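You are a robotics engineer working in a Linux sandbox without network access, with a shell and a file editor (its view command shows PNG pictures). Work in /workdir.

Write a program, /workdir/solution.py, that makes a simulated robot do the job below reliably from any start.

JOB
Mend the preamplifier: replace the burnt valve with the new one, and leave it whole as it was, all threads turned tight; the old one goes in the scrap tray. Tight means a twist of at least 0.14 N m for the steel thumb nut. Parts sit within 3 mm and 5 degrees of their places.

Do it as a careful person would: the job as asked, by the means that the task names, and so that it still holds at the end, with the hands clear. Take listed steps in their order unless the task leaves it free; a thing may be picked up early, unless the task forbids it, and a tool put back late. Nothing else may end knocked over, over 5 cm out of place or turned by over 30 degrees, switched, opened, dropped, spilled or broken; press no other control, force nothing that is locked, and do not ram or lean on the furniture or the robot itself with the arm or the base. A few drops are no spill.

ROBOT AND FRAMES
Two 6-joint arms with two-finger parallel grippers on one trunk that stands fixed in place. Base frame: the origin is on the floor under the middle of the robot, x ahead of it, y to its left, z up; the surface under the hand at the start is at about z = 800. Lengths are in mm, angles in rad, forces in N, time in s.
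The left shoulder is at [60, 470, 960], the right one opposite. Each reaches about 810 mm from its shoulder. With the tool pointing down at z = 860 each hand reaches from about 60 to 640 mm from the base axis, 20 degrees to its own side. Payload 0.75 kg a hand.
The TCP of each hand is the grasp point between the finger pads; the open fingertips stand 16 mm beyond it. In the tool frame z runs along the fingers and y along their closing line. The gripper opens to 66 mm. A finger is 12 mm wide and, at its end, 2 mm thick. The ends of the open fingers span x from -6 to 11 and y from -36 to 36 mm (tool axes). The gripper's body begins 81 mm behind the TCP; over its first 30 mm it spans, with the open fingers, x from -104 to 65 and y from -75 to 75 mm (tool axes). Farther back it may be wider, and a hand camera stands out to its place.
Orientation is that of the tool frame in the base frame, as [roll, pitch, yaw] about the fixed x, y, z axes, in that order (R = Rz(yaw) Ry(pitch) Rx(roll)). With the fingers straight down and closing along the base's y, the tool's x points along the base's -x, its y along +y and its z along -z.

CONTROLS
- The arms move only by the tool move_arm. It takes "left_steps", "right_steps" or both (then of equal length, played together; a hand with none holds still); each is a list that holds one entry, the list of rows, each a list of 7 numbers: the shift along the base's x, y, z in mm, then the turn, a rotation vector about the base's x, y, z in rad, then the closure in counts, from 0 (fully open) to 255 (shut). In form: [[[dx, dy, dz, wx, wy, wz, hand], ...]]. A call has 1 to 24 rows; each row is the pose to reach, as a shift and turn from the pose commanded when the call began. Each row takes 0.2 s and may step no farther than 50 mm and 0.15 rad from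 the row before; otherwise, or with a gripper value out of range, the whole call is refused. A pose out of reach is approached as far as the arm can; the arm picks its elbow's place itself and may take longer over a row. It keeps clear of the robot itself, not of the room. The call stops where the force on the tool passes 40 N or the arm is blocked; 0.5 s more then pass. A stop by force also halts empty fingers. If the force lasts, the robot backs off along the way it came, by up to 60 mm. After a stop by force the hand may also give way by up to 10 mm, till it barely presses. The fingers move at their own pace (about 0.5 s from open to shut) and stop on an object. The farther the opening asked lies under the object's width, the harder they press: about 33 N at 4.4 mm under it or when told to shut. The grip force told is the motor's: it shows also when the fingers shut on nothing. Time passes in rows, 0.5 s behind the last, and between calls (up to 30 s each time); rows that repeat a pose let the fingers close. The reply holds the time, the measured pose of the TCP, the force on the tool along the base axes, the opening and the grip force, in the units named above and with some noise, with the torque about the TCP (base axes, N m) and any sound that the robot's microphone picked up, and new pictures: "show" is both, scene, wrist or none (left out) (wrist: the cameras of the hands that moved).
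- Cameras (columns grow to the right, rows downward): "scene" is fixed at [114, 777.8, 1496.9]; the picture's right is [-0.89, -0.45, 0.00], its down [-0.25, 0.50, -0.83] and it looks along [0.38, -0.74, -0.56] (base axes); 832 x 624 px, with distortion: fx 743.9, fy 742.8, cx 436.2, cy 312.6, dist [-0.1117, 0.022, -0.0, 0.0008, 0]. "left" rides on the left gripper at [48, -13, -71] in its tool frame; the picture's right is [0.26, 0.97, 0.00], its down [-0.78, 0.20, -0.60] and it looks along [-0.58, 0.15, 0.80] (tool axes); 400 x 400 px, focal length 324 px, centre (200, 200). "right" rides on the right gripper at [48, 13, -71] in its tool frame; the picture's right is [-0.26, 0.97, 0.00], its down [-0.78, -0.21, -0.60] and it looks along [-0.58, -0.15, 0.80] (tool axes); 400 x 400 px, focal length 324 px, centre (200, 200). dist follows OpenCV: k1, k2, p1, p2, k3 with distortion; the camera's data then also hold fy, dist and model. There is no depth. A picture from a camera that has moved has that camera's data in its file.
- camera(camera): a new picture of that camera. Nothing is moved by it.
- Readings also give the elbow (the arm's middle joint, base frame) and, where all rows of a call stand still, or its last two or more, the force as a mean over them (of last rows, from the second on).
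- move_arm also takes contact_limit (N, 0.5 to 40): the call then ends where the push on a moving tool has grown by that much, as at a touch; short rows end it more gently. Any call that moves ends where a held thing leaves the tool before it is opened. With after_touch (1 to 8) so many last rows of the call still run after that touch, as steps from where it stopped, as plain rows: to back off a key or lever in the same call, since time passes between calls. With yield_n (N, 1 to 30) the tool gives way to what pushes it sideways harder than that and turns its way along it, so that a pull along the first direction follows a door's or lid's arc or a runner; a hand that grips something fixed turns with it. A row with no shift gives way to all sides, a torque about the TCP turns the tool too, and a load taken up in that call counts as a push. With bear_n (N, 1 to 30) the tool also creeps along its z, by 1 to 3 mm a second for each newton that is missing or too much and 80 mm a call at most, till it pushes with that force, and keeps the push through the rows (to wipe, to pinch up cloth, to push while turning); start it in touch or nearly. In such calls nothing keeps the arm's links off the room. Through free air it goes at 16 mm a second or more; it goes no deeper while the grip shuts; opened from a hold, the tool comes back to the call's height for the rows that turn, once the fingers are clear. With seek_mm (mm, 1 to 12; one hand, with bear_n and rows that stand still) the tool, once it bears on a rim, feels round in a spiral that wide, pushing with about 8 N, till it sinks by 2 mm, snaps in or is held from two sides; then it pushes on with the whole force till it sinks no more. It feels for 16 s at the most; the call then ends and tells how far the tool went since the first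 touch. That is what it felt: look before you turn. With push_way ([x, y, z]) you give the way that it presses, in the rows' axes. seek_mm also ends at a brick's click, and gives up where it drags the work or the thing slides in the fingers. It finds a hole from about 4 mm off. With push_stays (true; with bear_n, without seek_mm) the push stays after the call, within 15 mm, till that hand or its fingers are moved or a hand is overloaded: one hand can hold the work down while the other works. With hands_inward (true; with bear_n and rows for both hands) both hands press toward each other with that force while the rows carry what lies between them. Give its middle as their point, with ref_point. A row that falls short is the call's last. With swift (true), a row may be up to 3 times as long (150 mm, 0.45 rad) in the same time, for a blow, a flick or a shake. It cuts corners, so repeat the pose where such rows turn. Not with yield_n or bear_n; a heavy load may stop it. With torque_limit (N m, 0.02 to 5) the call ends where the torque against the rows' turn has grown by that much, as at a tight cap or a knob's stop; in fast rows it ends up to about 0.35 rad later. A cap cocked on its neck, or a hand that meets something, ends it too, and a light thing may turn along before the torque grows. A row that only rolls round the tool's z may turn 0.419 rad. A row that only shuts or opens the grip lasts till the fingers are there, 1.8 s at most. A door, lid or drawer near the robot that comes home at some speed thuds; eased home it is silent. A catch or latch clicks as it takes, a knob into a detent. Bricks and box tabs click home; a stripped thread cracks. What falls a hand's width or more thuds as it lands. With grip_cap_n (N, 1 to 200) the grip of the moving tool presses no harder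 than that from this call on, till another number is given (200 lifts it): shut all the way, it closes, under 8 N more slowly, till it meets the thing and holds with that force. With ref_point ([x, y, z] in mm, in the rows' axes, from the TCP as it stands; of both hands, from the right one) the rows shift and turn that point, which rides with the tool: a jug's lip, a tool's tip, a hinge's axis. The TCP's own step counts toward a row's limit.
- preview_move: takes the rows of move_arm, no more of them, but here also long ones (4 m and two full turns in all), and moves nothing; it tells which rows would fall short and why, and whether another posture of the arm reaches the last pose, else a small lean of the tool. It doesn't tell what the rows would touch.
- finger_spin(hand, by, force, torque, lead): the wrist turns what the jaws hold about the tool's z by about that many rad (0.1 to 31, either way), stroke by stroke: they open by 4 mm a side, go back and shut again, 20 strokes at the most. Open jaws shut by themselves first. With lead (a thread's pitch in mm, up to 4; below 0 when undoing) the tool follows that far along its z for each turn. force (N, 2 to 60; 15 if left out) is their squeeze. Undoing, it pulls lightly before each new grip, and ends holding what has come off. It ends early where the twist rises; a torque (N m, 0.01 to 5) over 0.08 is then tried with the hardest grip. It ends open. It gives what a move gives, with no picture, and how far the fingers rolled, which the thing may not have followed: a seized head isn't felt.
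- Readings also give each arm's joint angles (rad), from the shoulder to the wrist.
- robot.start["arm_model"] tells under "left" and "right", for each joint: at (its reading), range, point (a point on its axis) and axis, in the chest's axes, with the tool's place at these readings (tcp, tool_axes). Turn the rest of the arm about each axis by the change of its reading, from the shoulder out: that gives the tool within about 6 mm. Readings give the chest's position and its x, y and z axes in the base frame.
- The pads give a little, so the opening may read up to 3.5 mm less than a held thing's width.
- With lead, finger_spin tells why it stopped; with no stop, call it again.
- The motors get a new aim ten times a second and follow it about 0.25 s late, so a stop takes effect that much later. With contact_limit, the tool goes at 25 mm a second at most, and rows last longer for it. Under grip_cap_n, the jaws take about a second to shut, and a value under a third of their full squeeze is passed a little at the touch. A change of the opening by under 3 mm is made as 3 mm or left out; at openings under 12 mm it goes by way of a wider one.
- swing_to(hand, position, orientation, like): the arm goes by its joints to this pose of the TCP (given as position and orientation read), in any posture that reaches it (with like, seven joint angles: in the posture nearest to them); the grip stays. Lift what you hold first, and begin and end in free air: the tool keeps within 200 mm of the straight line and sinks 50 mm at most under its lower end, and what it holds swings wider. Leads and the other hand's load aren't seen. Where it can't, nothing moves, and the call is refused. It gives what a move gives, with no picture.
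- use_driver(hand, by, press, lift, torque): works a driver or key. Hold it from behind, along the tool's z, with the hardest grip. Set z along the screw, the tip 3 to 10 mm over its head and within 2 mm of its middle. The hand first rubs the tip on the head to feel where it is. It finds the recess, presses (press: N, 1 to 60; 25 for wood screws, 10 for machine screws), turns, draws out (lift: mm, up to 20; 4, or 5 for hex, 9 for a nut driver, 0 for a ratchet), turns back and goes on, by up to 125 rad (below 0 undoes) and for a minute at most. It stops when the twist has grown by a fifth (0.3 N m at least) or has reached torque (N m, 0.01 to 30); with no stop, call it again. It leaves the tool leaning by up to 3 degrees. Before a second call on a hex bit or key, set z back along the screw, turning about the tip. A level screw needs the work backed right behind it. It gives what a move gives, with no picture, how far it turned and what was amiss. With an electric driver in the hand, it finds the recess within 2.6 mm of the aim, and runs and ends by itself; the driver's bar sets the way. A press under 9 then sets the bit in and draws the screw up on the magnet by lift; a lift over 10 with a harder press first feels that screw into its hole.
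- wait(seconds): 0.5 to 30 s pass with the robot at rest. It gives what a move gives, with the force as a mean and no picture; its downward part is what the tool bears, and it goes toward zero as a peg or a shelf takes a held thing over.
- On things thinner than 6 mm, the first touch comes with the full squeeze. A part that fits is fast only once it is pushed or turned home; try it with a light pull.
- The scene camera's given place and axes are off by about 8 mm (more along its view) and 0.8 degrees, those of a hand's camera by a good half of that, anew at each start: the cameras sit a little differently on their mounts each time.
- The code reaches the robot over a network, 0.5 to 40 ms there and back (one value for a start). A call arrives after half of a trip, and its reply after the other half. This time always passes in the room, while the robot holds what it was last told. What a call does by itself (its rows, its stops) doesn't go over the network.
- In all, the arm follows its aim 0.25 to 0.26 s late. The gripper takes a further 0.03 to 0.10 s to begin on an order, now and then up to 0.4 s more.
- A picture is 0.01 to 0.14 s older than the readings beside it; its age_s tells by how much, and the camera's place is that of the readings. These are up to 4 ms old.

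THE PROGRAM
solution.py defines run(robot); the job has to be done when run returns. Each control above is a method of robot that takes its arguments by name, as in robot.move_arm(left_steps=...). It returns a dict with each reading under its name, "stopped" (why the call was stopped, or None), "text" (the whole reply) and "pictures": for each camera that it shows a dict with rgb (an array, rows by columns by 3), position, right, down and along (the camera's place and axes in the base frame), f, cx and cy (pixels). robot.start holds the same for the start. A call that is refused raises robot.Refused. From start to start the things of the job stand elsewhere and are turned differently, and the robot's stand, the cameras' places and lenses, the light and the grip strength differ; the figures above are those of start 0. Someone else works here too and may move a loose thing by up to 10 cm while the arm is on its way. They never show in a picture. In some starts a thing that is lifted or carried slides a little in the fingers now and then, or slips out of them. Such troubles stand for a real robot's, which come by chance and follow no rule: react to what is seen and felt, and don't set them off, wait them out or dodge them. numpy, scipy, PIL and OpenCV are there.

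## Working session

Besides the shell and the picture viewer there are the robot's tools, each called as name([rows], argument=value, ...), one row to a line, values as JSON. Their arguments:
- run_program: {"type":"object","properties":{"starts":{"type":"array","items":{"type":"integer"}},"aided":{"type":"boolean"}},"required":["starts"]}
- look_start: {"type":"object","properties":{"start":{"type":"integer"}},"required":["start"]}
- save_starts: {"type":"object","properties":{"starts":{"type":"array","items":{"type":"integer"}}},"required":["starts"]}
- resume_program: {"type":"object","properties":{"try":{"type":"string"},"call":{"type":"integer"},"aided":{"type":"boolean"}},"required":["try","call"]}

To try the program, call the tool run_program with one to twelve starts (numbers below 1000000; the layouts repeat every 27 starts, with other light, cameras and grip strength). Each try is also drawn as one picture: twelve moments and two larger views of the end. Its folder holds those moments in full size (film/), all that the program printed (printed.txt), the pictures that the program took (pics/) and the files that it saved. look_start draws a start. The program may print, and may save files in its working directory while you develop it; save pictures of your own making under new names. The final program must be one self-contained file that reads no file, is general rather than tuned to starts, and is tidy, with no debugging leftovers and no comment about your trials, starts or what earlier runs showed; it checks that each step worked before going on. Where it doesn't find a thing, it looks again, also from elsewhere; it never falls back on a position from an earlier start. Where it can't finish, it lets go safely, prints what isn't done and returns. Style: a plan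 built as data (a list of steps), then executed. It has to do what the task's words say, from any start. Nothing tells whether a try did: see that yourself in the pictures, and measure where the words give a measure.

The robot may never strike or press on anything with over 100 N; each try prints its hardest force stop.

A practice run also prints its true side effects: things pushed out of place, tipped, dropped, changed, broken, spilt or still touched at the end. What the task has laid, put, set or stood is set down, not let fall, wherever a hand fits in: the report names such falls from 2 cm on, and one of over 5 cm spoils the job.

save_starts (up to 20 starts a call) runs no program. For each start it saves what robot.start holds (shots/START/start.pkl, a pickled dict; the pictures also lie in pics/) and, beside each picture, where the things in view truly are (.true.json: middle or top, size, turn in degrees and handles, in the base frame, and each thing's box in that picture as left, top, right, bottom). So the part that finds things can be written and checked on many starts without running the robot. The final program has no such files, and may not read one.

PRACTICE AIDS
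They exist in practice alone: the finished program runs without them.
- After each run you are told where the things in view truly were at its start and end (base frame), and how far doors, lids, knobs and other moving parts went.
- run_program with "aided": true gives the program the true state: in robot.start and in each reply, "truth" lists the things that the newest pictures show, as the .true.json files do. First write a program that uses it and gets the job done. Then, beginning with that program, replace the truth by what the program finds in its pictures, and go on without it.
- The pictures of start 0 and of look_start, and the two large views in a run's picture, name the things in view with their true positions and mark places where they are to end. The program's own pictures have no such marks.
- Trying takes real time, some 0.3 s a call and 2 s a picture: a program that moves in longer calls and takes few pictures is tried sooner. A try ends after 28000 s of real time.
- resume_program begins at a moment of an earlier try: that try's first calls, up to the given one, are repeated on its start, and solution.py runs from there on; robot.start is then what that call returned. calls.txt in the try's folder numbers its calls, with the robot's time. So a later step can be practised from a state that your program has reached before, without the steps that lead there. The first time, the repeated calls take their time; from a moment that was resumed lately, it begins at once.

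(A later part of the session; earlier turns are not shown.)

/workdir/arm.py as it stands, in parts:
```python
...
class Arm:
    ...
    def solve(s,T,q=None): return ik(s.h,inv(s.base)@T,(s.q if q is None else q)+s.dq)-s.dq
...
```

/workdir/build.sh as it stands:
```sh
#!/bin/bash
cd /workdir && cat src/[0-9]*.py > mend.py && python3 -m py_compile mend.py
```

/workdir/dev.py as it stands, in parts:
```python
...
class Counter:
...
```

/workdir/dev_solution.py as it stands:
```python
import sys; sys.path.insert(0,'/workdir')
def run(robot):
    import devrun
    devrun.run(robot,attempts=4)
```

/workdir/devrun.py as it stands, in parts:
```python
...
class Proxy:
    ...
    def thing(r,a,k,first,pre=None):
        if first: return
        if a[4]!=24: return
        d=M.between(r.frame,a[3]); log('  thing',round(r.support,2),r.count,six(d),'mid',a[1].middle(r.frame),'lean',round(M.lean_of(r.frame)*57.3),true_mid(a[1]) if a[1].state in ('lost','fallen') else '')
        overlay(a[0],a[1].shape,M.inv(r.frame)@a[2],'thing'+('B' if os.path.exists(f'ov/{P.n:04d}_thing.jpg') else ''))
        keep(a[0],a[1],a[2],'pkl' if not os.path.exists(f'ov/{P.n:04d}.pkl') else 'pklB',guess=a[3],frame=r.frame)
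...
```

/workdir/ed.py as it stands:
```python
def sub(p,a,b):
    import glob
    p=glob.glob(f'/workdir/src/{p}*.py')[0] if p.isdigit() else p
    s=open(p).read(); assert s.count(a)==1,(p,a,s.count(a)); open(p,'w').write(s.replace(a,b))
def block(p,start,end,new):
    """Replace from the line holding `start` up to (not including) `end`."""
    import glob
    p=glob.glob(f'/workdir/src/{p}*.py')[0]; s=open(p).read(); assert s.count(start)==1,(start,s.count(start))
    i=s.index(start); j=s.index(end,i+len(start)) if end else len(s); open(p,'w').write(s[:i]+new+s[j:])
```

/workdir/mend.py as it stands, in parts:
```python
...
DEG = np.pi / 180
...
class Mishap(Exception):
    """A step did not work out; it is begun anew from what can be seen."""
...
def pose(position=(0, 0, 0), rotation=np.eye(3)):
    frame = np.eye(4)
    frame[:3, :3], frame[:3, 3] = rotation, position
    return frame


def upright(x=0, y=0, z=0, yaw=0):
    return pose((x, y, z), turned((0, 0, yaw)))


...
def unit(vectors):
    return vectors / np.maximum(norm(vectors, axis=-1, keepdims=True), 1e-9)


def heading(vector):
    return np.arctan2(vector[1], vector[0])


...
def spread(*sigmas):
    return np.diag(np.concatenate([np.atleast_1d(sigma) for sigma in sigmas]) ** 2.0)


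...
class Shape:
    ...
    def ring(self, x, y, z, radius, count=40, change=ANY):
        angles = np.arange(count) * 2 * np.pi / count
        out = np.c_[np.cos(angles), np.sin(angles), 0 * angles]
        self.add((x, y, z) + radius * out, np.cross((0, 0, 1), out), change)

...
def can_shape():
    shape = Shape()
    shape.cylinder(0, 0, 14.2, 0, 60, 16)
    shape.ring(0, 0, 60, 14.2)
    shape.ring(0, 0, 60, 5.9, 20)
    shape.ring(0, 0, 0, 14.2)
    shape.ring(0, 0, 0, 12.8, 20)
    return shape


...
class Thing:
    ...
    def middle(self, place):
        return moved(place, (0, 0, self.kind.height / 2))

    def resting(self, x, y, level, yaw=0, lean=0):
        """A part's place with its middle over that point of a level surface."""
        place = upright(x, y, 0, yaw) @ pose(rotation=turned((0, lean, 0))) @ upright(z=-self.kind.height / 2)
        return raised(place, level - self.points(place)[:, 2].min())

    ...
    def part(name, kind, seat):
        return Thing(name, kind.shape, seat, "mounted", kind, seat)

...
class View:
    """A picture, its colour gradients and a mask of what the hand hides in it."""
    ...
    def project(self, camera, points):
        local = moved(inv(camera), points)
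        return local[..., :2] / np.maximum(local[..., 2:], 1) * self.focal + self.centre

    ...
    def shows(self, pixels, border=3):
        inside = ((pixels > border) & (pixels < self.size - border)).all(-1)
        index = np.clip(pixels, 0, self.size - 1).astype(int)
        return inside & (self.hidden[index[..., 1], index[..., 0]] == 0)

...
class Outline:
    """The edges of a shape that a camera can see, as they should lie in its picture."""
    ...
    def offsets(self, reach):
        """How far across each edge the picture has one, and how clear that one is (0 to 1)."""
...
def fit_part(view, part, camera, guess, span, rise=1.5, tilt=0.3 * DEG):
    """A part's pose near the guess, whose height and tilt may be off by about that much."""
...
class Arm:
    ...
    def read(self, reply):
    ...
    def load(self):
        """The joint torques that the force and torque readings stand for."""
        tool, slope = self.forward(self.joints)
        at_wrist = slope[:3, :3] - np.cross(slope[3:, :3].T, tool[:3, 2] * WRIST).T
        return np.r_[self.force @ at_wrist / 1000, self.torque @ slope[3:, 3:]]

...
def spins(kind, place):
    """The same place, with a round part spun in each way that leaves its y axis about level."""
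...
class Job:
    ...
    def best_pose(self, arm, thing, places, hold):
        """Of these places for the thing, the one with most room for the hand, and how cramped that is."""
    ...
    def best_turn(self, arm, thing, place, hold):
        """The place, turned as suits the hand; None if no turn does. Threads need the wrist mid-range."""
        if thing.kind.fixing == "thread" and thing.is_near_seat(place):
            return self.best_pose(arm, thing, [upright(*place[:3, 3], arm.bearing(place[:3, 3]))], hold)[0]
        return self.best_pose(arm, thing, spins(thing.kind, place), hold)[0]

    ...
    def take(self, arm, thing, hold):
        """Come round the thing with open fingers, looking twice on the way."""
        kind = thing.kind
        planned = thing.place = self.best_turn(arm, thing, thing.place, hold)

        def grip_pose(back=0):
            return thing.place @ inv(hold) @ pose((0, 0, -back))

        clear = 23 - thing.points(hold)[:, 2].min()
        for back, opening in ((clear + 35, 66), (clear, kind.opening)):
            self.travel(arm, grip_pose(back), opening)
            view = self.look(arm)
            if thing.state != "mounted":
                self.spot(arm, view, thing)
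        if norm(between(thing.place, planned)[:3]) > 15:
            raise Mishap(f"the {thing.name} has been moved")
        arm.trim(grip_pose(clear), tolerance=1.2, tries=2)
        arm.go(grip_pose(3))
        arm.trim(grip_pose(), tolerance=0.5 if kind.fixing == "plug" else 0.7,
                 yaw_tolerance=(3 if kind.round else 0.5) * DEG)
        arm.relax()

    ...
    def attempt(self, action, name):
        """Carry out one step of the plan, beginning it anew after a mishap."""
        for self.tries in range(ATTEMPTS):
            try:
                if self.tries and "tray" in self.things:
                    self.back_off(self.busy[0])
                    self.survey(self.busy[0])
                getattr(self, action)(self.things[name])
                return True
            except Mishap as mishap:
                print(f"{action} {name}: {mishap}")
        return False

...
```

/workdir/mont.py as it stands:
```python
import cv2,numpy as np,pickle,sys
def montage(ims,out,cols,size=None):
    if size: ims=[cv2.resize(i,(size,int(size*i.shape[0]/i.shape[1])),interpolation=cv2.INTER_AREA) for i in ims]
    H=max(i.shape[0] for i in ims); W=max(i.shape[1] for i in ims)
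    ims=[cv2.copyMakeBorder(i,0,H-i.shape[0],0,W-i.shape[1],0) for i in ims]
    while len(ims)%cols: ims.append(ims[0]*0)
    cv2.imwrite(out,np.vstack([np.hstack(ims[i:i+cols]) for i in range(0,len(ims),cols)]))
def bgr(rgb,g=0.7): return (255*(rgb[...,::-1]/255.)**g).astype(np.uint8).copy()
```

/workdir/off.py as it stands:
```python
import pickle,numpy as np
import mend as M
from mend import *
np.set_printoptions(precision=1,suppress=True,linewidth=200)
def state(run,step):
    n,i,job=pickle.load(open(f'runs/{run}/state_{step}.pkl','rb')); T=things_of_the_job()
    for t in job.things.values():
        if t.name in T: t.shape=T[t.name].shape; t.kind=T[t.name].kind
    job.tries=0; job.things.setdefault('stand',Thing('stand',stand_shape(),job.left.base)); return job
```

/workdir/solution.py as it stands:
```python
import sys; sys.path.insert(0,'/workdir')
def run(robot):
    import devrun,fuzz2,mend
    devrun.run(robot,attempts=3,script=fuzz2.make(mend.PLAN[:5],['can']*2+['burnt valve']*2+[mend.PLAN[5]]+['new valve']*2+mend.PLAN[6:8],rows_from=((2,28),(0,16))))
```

```bash
cd /workdir; cat > t95.py <<'E'
import glob,re,numpy as np,collections
big=collections.defaultdict(list); cnt=collections.Counter()
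for tr in sorted(glob.glob('runs/0[4-6]*/trace.txt')):
    name=None; first=False; run=tr.split('/')[1]
    for l in open(tr):
        w=l.split()
        if len(w)>3 and w[2]=='lift': name=' '.join(w[3:w.index('pinch')-1]); name='nut' if 'nut' in name else name; cnt[name]+=1; first=True
        if len(w)>3 and w[2]=='slide':
            try: v=np.array(l[l.index('[')+1:l.index(']')].split(),float)
            except Exception: continue
            if abs(v[2])>3.5 or abs(v[0])>3.5: big[name].append((run[:3]+run[9:],w[3],'F' if first else '',float(v[0]),float(v[2]),float(v[4])))
            first=False
print(cnt)
for k,v in big.items(): print(k,len(v),v[:14])
E
python3 t95.py; grep -h -B3 "left the tool" runs/0[4-6]*/trace.txt | grep -v "^--" | grep -v MISHAP | awk '{print $3,$4,$5,$6,$7}' | tr '\n' '|' | sed 's/! stopped in row/>>/g' | cut -c1-2500
```

```text
Counter({'guard': 260, 'nut': 151, 'can': 83, 'burnt valve': 67, 'new valve': 30})
guard 10 [('04518', '0.86', 'F', -1.7, -3.8, -0.1), ('0489', '0.76', 'F', 2.2, -5.8, -0.1), ('05972', '0.88', 'F', -0.8, -3.9, -0.3), ('062114', '0.88', 'F', 1.7, -4.0, 0.0), ('062115', '0.92', 'F', -1.8, -4.9, 0.0), ('062116', '0.79', 'F', 0.9, -4.9, 0.3), ('062117', '0.82', '', 1.2, -5.9, -4.9), ('062117', '0.91', 'F', 1.6, -3.9, -0.1), ('062118', '0.88', 'F', -1.8, -5.1, -0.4), ('068123', '0.91', 'F', 1.1, -6.4, -0.1)]
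nut 1 [('05757', '0.77', 'F', -0.6, -3.7, 0.4)]
can 2 [('05767', '0.70', 'F', -3.8, -0.4, 3.5), ('05976', '0.63', 'F', -2.1, -3.9, 0.3)]
thing 0.55 85 [ 0.|trim [-0.4 0.1 3.1 -0.2|take left nut left pinch|>> 8|roll 3.142 STOP [ 4.6|trim [ 1.6 -0.3 3.2|take left nut left pinch|shut left nut left pinch|>> 4|thing 0.61 85 [-0.4 -0.5|trim [ 0.2 -0.5 2.7|take right nut left pinch|>> 21|roll -1.571 STOP 0.08 [|take guard left pinch [|shut guard left pinch [|>> 1|pull 12 [ 2. 94.5|pull 14 [ 4.8 92.9|unscrew left nut left pinch|>> 3|take guard left pinch [|shut guard left pinch [|lift guard left pinch [|>> 5|shut guard left pinch [|lift guard left pinch [|! heard: thud  |>> 23|trim [-0.4 -0.3 2.6 -0.2|take guard left pinch [|shut guard left pinch [|>> 4|shut guard left pinch [|lift guard left pinch [|! heard: thud  |>> 7|trim [-1.7 0.1 1.6 -0.1|take guard left pinch [|shut guard left pinch [|>> 4|roll 2.094 [ -2.1 -90.8|roll 2.094 [ -1.9 -91.1|roll 2.094 [ -3.7 -91.4|>> 7|roll 2.094 STOP [-12.6 -98.4|
```

```bash
cd /workdir; sed -n '/STEP 206 lost/,$p' runs/068_start121/trace.txt | grep -E "joint|likely" | awk '{ if ($3=="likely") print; else if ($4!="sq") print }' | grep -E "likely|\[ *-7[0-9]\.[0-9]* +2[0-9]" | cut -c1-150 | head -24; ls runs/068_start121/ov/*.search | tail -45 | head -3
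```

```text
1263  2552   likely 2.4 [([75.0, -185.0, 825.0], 90)] [([-74.0, 22.0, 825.0], 90)]
1271  2574   joint    1 0.3 mid [-74.4  23.  823.9] z [-0.35, -0.94, -0.06] [([-74.0, 22.0, 825.0], 90)]
1271  2574   joint    1 0.2 mid [-73.8  23.3 827.1] z [0.43, 0.9, -0.05] [([-74.0, 22.0, 825.0], 90)]
1273  2580   likely 2.5 [([18.0, 315.0, 841.0], 90)] [([-74.0, 22.0, 825.0], 90)]
1287  2605   likely 3.0 [([130.0, -25.0, 825.0], 90)] [([-74.0, 22.0, 825.0], 90)]
1298  2629   likely 2.6 [([-58.0, -80.0, 859.0], 90)] [([-74.0, 22.0, 825.0], 90)]
1302  2641   likely 2.4 [([-10.0, -15.0, 870.0], 90)] [([-74.0, 22.0, 825.0], 90)]
1317  2674   likely 2.3 [([-32.0, -40.0, 870.0], 90)] [([-74.0, 22.0, 825.0], 90)]
1321  2686   likely 1.1 [([105.0, 45.0, 919.0], 90)] [([-74.0, 22.0, 825.0], 90)]
1323  2692   likely 1.3 [([62.0, 83.0, 870.0], 90)] [([-74.0, 22.0, 825.0], 90)]
1326  2703   likely 3.1 [([-55.0, -67.0, 859.0], 90)] [([-74.0, 22.0, 825.0], 90)]
1338  2730   likely 0.9 [([130.0, -95.0, 825.0], 90)] [([-74.0, 22.0, 825.0], 90)]
1340  2736   likely 1.8 [([-20.0, 60.0, 870.0], 90)] [([-74.0, 22.0, 825.0], 90)]
1348  2755   likely 2.2 [([-15.0, -32.0, 870.0], 90)] [([-74.0, 22.0, 825.0], 90)]
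1352  2766   likely 1.7 [([58.0, -172.0, 825.0], 90)] [([-74.0, 22.0, 825.0], 90)]
1355  2775   likely 1.2 [([-32.0, 323.0, 825.0], 90)] [([-74.0, 22.0, 825.0], 90)]
1361  2792   likely 1.2 [([-48.0, -120.0, 887.0], 0)] [([-74.0, 22.0, 825.0], 90)]
1370  2812   likely 2.6 [([-60.0, -82.0, 859.0], 90)] [([-74.0, 22.0, 825.0], 90)]
1387  2847   likely 2.3 [([-15.0, 313.0, 841.0], 90)] [([-74.0, 22.0, 825.0], 90)]
1400  2873   joint    1 0.34 mid [-73.7  23.1 823.3] z [0.49, 0.87, -0.11] [([-74.0, 22.0, 825.0], 90)]
1400  2873   joint    1 0.34 mid [-72.2  22.9 824. ] z [0.35, 0.93, -0.09] [([-74.0, 22.0, 825.0], 90)]
1400  2873   joint    1 0.23 mid [-72.4  24.5 826.1] z [0.23, 0.97, -0.05] [([-74.0, 22.0, 825.0], 90)]
1400  2873   joint    1 0.4 mid [-71.9  24.1 827.9] z [-0.43, -0.9, -0.01] [([-74.0, 22.0, 825.0], 90)]
1400  2873   joint    1 0.32 mid [-70.2  24.5 824.7] z [-0.37, -0.92, -0.08] [([-74.0, 22.0, 825.0], 90)]
runs/068_start121/ov/1263.search
runs/068_start121/ov/1273.search
runs/068_start121/ov/1287.search
```

```bash
cd /workdir; cat > t96.py <<'E'
from off import *
from mont import *
import glob
def vw(f):
    d=pickle.load(open(f,'rb')); v=View(d['pic']); v.hidden=np.unpackbits(d['hidden'])[:160000].reshape(400,400); return v,d['cam'],d
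def crop(v,cam,d,mid,shape=None,frame=None,r=70):
    im=bgr(d['pic']['rgb'],.8); p=v.project(cam,np.array([mid],float))[0]; s=3
    A=np.array([[s,0,s*r-s*p[0]+1],[0,s,s*r-s*p[1]+1]]); im=cv2.warpAffine(im,A,(2*r*s,2*r*s),flags=cv2.INTER_CUBIC)
    if shape:
        o=Outline(v,shape,inv(frame)@cam); off,w=o.offsets(2)
        for q,dd,ww in zip(o.pixels,off,w): cv2.circle(im,tuple(((q-p+r)*s).round().astype(int).tolist()),1,(0,255,0) if ww>0 and abs(dd)<1 else (0,0,255),-1)
    return im
if __name__=='__main__':
    job=state('068_start121',206); part=job.things['new valve']; true=part.resting(-74,22.5,815,heading([-.4,-.92]),90*DEG); ims=[];ims2=[]
    for n in (1263,1271,1400):
        v,cam,d=vw(f'runs/068_start121/ov/{n}.amp'); f=fit_part(v,part,cam,true,6); print(round(f.support,2),round(f.least,2),f.count,part.middle(f.frame))
        ims.append(crop(v,cam,d,(-74,22,825),r=60)); ims2.append(crop(v,cam,d,(-74,22,825),part.shape,f.frame,r=60))
    montage(ims+ims2,'v/a.png',3)
E
python3 t96.py
```

```text
0.44 0.38 163 [-75.   22.6 825.2]
0.23 0.19 163 [-74.4  22.5 825.3]Traceback (most recent call last):
  File "/workdir/t96.py", line 16, in <module>
    v,cam,d=vw(f'runs/068_start121/ov/{n}.amp'); f=fit_part(v,part,cam,true,6); print(round(f.support,2),round(f.least,2),f.count,part.middle(f.frame))
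            ~~^^^^^^^^^^^^^^^^^^^^^^^^^^^^^^^^^
  File "/workdir/t96.py", line 5, in vw
    d=pickle.load(open(f,'rb')); v=View(d['pic']); v.hidden=np.unpackbits(d['hidden'])[:160000].reshape(400,400); return v,d['cam'],d
                  ~~~~^^^^^^^^
FileNotFoundError: [Errno 2] No such file or directory: 'runs/068_start121/ov/1400.amp'
```

View /workdir/v/a.png

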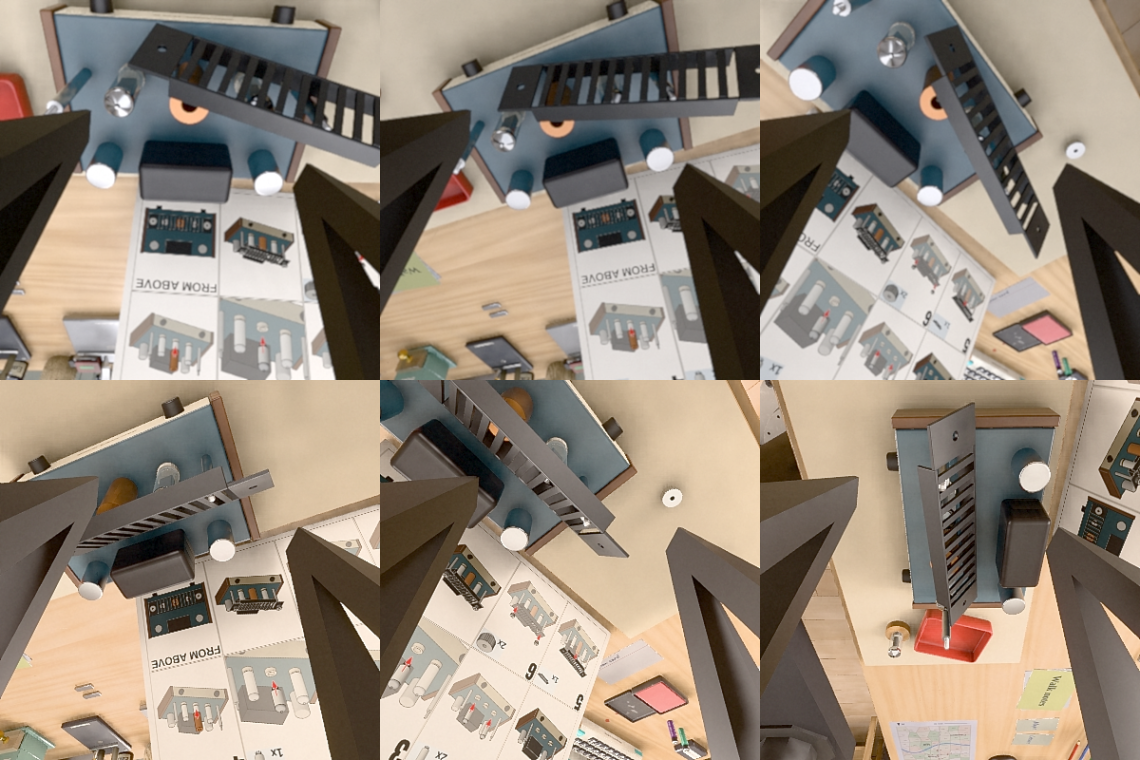

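```bash
cd /workdir; sed -i "s/for n in (1263,1271,1400):/for n in ('1263.search','1271.joint','1400.joint'):/; s/{n}.amp'/{n}'/" t96.py; python3 t96.py
```

```text
0.44 0.38 163 [-75.   22.6 825.2]
0.23 0.19 163 [-74.4  22.5 825.3]
0.38 0.29 170 [-72.3  24.3 825.1]
```

View /workdir/v/a.png

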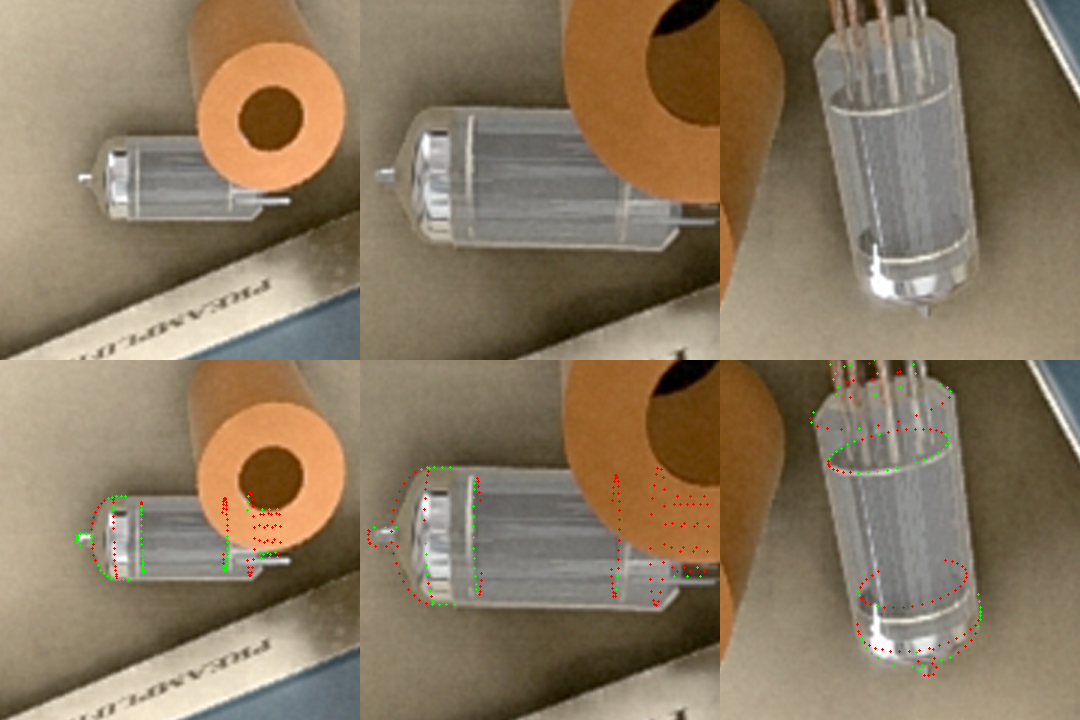

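```bash
cd /workdir; cat start0/pics/000_scene.json | head -c 600; ls shots | tr '\n' ' '; python3 -c "
import json
for t in json.load(open('shots/159/pics/000_right.true.json'))[:12] if isinstance(json.load(open('shots/159/pics/000_right.true.json')),list) else json.load(open('shots/159/pics/000_right.true.json')).get('things'): print(str(t)[:330])"
```

```text
{"position": [114.0, 777.8, 1496.9], "right": [-0.8905, -0.4549, 0.0], "down": [-0.2537, 0.4967, -0.83], "along": [0.3776, -0.7392, -0.5577], "f": 743.9, "cx": 436.2, "cy": 312.6, "fy": 742.8, "dist": [-0.1117, 0.022, -0.0, 0.0008, 0], "model": "radial", "age_s": 0.089}0 1 10 11 12 13 14 15 159 16 17 18 19 2 20 21 22 23 24 25 26 3 4 5 6 7 8 9 {'name': 'valve guard', 'centre': [490.0, 215.0, 933.0], 'size': [210.0, 52.0, 17.0], 'yaw': -90.0, 'tilt': 0, 'foot_top_z': [925.0, 942.0]}
{'name': 'tall valve', 'centre': [490.0, 265.0, 898.0], 'size': [22.0, 22.0, 71.0], 'yaw': -90.0, 'tilt': 0, 'foot_top_z': [862.0, 933.0]}
{'name': 'tall valve', 'centre': [490.0, 165.0, 898.0], 'size': [22.0, 22.0, 71.0], 'yaw': -90.0, 'tilt': 0, 'foot_top_z': [862.0, 933.0]}
{'name': 'new valve', 'centre': [410.0, 5.0, 846.0], 'size': [20.0, 20.0, 53.0], 'yaw': 90.0, 'tilt': 0, 'foot_top_z': [820.0, 873.0]}
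{'name': 'screening can', 'centre': [490.0, 215.0, 891.0], 'size': [28.0, 28.0, 60.0], 'yaw': -90.0, 'tilt': 0, 'foot_top_z': [861.0, 921.0]}
{'name': 'steel thumb nut', 'centre': [490.0, 305.0, 949.0], 'size': [22.0, 22.0, 14.0], 'yaw': -90.0, 'tilt': 0, 'foot_top_z': [942.0, 956.0]}
{'name': 'steel thumb nut', 'centre': [490.0, 125.0, 949.0], 'size': [22.0, 22.0, 14.0], 'yaw': -90.0, 'tilt': 0, 'foot_top_z': [942.0, 956.0]}
{'name': 'scrap tray', 'top': [404.0, -85.0, 819.0], 'size': [104.0, 79.0], 'yaw': -28.0}
{'name': 'preamplifier chassis', 'centre': [514.0, 215.0, 884.0], 'size': [240.0, 165.0, 138.0], 'yaw': -90.0, 'tilt': 0, 'foot_top_z': [815.0, 953.0]}
{'name': 'repair board', 'centre': [480.0, 245.0, 813.0], 'size': [680.0, 290.0, 27.0], 'yaw': -90.0, 'tilt': 0, 'foot_top_z': [800.0, 827.0]}
{'name': 'map sheet', 'centre': [450.0, -480.0, 800.0], 'corners': [[345.0, -331.0, 800.0], [345.0, -628.0, 800.0], [555.0, -628.0, 800.0], [555.0, -331.0, 800.0]], 'top_z': 801.0, 'own_corners': [[555.0, -331.0, 800.0], [345.0, -331.0, 800.0], [345.0, -628.0, 800.0], [555.0, -628.0, 800.0]], 'lies_open': 1.0, 'box': [81, 9, 326
{'name': 'preamplifier leaflet', 'centre': [743.0, 382.0, 933.0], 'size': [420.0, 193.0, 265.0], 'yaw': -88.0, 'tilt': 0, 'foot_top_z': [800.0, 1065.0]}
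```

```bash
cd /workdir; cat > t97.py <<'E'
from t96 import *
fs=sorted(glob.glob('runs/068_start126/ov/*.amp')); ims=[]
best=[]
for f in fs:
    d=pickle.load(open(f,'rb'))
    if 'burnt valve' not in d['mounted'] and 'can' not in d['mounted']:
        v,cam,d=vw(f); p=v.project(cam,np.array([[0,0,866.]]))
        if v.shows(p,30)[0] and unit(cam[:3,3]-(0,0,866))[2]>.8: best.append((norm(cam[:3,3]-(0,0,866)),f))
best.sort()
for _,f in best[:3]:
    v,cam,d=vw(f); ims.append(cv2.resize(crop(v,cam,d,(0,0,866),r=40),(330,330),interpolation=cv2.INTER_CUBIC))
im=cv2.imread('shots/159/pics/000_scene.png'); ims.append(cv2.resize(im[180:480,60:360],(660,660),interpolation=cv2.INTER_CUBIC))
cv2.imwrite('v/a.png',np.hstack([np.vstack(ims[:2]),ims[3]]))
E
python3 t97.py
```

```text
(no output)
```

View /workdir/v/a.png

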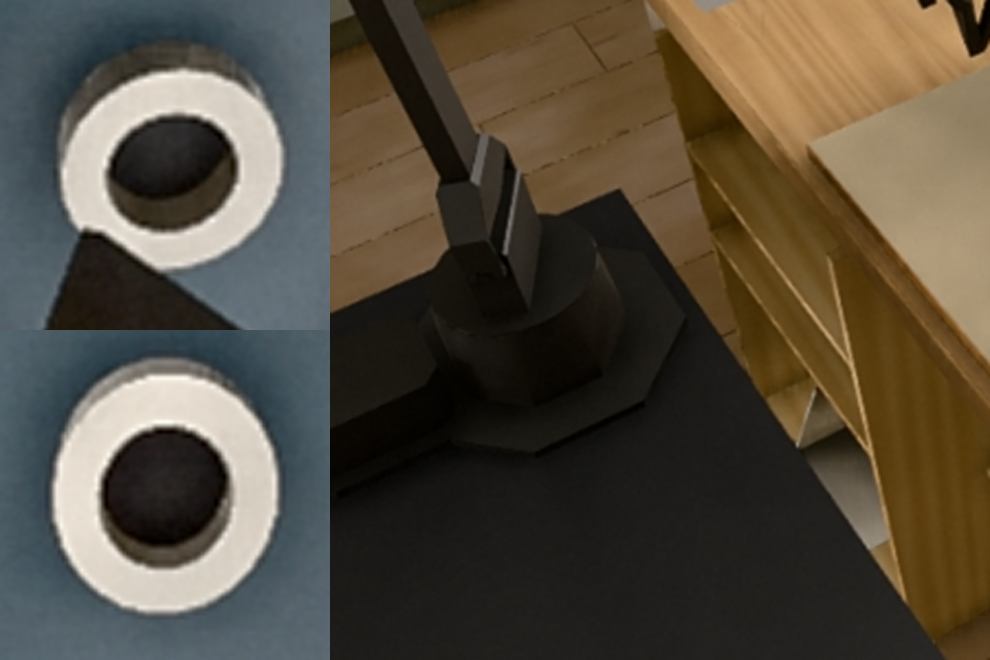

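```bash
cd /workdir; sed -n '/STEP 200 lost/,/RESULT/p' runs/068_start122/trace.txt | grep -E "joint|thing|take|set_down" | cut -c1-150 | tail -22; cat > t97.py <<'E'
from t96 import *
job=state('068_start122',200); part=job.things['can']; ims=[]
for f in sorted(glob.glob('runs/068_start122/ov/*.joint'))[:6]:
    v,cam,d=vw(f)
    if d['true'] and d['true'][0][1]==180 and norm(np.array(d['true'][0][0])-part.middle(d['frame']))<8:
        ims.append(cv2.resize(crop(v,cam,d,d['true'][0][0],part.shape,d['frame'],r=80),(330,330),interpolation=cv2.INTER_AREA))
montage(ims[:3],'v/a.png',3)
E
python3 t97.py
```

```text
 255   416   joint sq 2 0.18 mid [ 78.3   9.4 923.2] z [-0.01, -1.0, 0.0] [([-108.0, -4.0, 845.0], 180)]
 255   416   joint    2 0.23 mid [ 76.6   9.8 917.6] z [0.0, 1.0, -0.08] [([-108.0, -4.0, 845.0], 180)]
 255   416   joint sq 2 0.18 mid [ 78.2   9.9 923.2] z [0.01, 1.0, -0.0] [([-108.0, -4.0, 845.0], 180)]
 255   416   joint    2 0.23 mid [ 76.6   9.8 917.6] z [0.0, 1.0, -0.08] [([-108.0, -4.0, 845.0], 180)]
 255   416   joint sq 2 0.18 mid [ 78.2   9.9 923.2] z [0.01, 1.0, -0.0] [([-108.0, -4.0, 845.0], 180)]
 260   435   joint    1 0.61 mid [-109.4   -3.5  844.9] z [0.0, 0.0, -1.0] [([-108.0, -4.0, 845.0], 180)]
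 260   435   joint sq 1 0.61 mid [-109.5   -3.6  845. ] z [0.0, 0.0, -1.0] [([-108.0, -4.0, 845.0], 180)]
 260   435   joint    1 0.63 mid [-109.4   -3.5  844.9] z [-0.0, -0.0, 1.0] [([-108.0, -4.0, 845.0], 180)]
 260   435   joint sq 1 0.63 mid [-109.5   -3.6  845. ] z [-0.0, -0.0, 1.0] [([-108.0, -4.0, 845.0], 180)]
 262   440   joint    2 0.68 mid [-109.1   -3.2  843.2] z [0.0, -0.0, 1.0] [([-108.0, -4.0, 845.0], 180)]
 262   440   joint sq 2 0.67 mid [-109.5   -3.5  845. ] z [-0.0, -0.0, 1.0] [([-108.0, -4.0, 845.0], 180)]
 262   440   joint    2 0.66 mid [-109.2   -3.2  843. ] z [-0.0, 0.0, -1.0] [([-108.0, -4.0, 845.0], 180)]
 262   440   joint sq 2 0.66 mid [-109.5   -3.5  845. ] z [0.0, 0.0, -1.0] [([-108.0, -4.0, 845.0], 180)]
 265   451   joint    3 0.63 mid [-109.1   -3.3  843.3] z [0.0, -0.0, 1.0] [([-108.0, -4.0, 845.0], 180)]
 265   451   joint sq 3 0.62 mid [-109.5   -3.6  845. ] z [0.0, -0.0, 1.0] [([-108.0, -4.0, 845.0], 180)]
 265   451   joint    3 0.63 mid [-109.1   -3.3  843.3] z [-0.0, 0.0, -1.0] [([-108.0, -4.0, 845.0], 180)]
 265   451   joint sq 3 0.62 mid [-109.5   -3.6  845. ] z [-0.0, 0.0, -1.0] [([-108.0, -4.0, 845.0], 180)]
 267   456   thing 0.7 111 [-0.   0.1 -0.   0.1 -0.  -0. ] mid [-109.5   -3.5  845. ] lean 0 [([-108.0, -4.0, 845.0], 180)]
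 269   458   thing 0.6 111 [-0.  -0.2  0.1  0.  -0.  -0. ] mid [-109.5   -3.7  845.1] lean 0 [([-108.0, -4.0, 845.0], 180)]
 273   463   take can left pinch [-110.4   -2.9  860.3] yaw -45 tilt 0 [-2.8  2.5 -2. ] 43.9 [([328.0, 165.0, 845.0], -74.0, 180)]
 284   476   thing 0.68 111 [ 0.9 -0.1 -0.  -0.   0.  -0. ] mid [-93.8  48.9 845. ] lean 0 
 284   476   set_down can left pinch [-94.3  49.1 896.1] yaw -45 tilt 1 [ 0.1 -0.6 -7.2] 44.2 [([344.0, 218.0, 845.0], -74.0, 180)]
```

View /workdir/v/a.png

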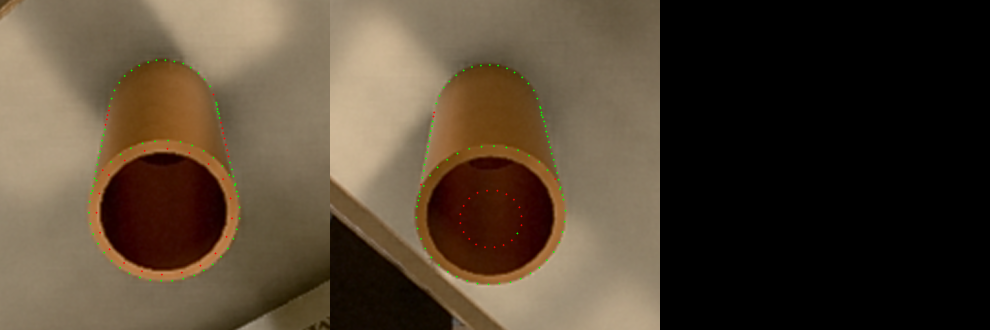

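```bash
cd /workdir; python3 - <<'E'
from ed import *
sub('20','shape.ring(0, 0, 0, 12.8, 20)','shape.ring(0, 0, 0, 12.15, 30)')
sub('50','''        planned = thing.place = self.best_turn(arm, thing, thing.place, hold)
''','''        planned = self.best_turn(arm, thing, thing.place, hold)
        if planned is None:
            raise Mishap(f"the hand has no room at the {thing.name}")
        thing.place = planned
''')
sub('50','''            except Mishap as mishap:
                print(f"{action} {name}: {mishap}")''','''            except (Mishap, ValueError, cv2.error) as mishap:   # the latter two: a picture showed too little to go by
                print(f"{action} {name}: {mishap}")''')
E
./build.sh; awk 'length>120{print FILENAME":"FNR": "length": "$0}' src/*.py; python3 - <<'E'
import ast,re
src=open('/workdir/mend.py').read(); t=ast.parse(src)
names=[n.name for n in ast.walk(t) if isinstance(n,(ast.FunctionDef,ast.ClassDef))]+[x.id for n in t.body if isinstance(n,ast.Assign) for tg in n.targets for x in ast.walk(tg) if isinstance(x,ast.Name)]+[a.asname or a.name for n in t.body if isinstance(n,(ast.Import,ast.ImportFrom)) for a in n.names]
print([n for n in names if len(re.findall(r'\b'+n+r'\b',src))<2])
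for f in ast.walk(t):
    if isinstance(f,ast.FunctionDef):
        loads={n.id for n in ast.walk(f) if isinstance(n,ast.Name) and isinstance(n.ctx,ast.Load)}
        st={n.id for n in ast.walk(f) if isinstance(n,ast.Name) and isinstance(n.ctx,ast.Store)}|{a.arg for a in f.args.args}
        u=st-loads-{'_','self'}
        if u: print(f.name,u)
E
```

```text
src/30_vision.py:258: 122:     return [pose(at[:3], Rotation.from_euler("ZYX", at[3:]).as_matrix()) @ upright(z=-part.kind.height) for at in parents]
src/40_arm.py:261: 126:             steps = solve(slopes_of.transpose(0, 2, 1) @ slopes_of + np.eye(6) * 2000, (error @ slopes_of)[..., None])[..., 0]
src/40_arm.py:385: 125:         doubt = self.doubt + travelled * spread([0.02 * DEG] * 6, [0] * 6, 0.4, 0.4, 0.1, np.array([0.01, 0.01, 0.05]) * DEG)
src/50_job.py:404: 122:                 cost = self.best_pose(arm, thing, spins(thing.kind, thing.place), hold)[1] + 0.02 * tilt ** 2 + 100 * rank
[]
find_work {'amplifier'}
inspect {'amplifier'}
```

```bash
cd /workdir; python3 - <<'E'
from ed import *
sub('30','''    return [pose(at[:3], Rotation.from_euler("ZYX", at[3:]).as_matrix()) @ upright(z=-part.kind.height) for at in parents]''',
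'''    tops = [pose(at[:3], Rotation.from_euler("ZYX", at[3:]).as_matrix()) for at in parents]
    return [top @ upright(z=-part.kind.height) for top in tops]''')
sub('40','''            steps = solve(slopes_of.transpose(0, 2, 1) @ slopes_of + np.eye(6) * 2000, (error @ slopes_of)[..., None])[..., 0]
''','''            damped = slopes_of.transpose(0, 2, 1) @ slopes_of + 2000 * np.eye(6)
            steps = solve(damped, (error @ slopes_of)[..., None])[..., 0]
''')
sub('40','''        doubt = self.doubt + travelled * spread([0.02 * DEG] * 6, [0] * 6, 0.4, 0.4, 0.1, np.array([0.01, 0.01, 0.05]) * DEG)
''','''        drift = spread([0.02 * DEG] * 6, [0] * 6, 0.4, 0.4, 0.1, np.array([0.01, 0.01, 0.05]) * DEG)
        doubt = self.doubt + travelled * drift
''')
sub('50','''                cost = self.best_pose(arm, thing, spins(thing.kind, thing.place), hold)[1] + 0.02 * tilt ** 2 + 100 * rank
''','''                _, cramped = self.best_pose(arm, thing, spins(thing.kind, thing.place), hold)
                cost = cramped + 0.02 * tilt ** 2 + 100 * rank
''')
E
./build.sh; awk 'length>120' mend.py; python3 -c "import mend"; cp dev_solution.py solution.py; sed -i 's/attempts=4/attempts=6/' solution.py dev_solution.py
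```

```text
(no output)
```

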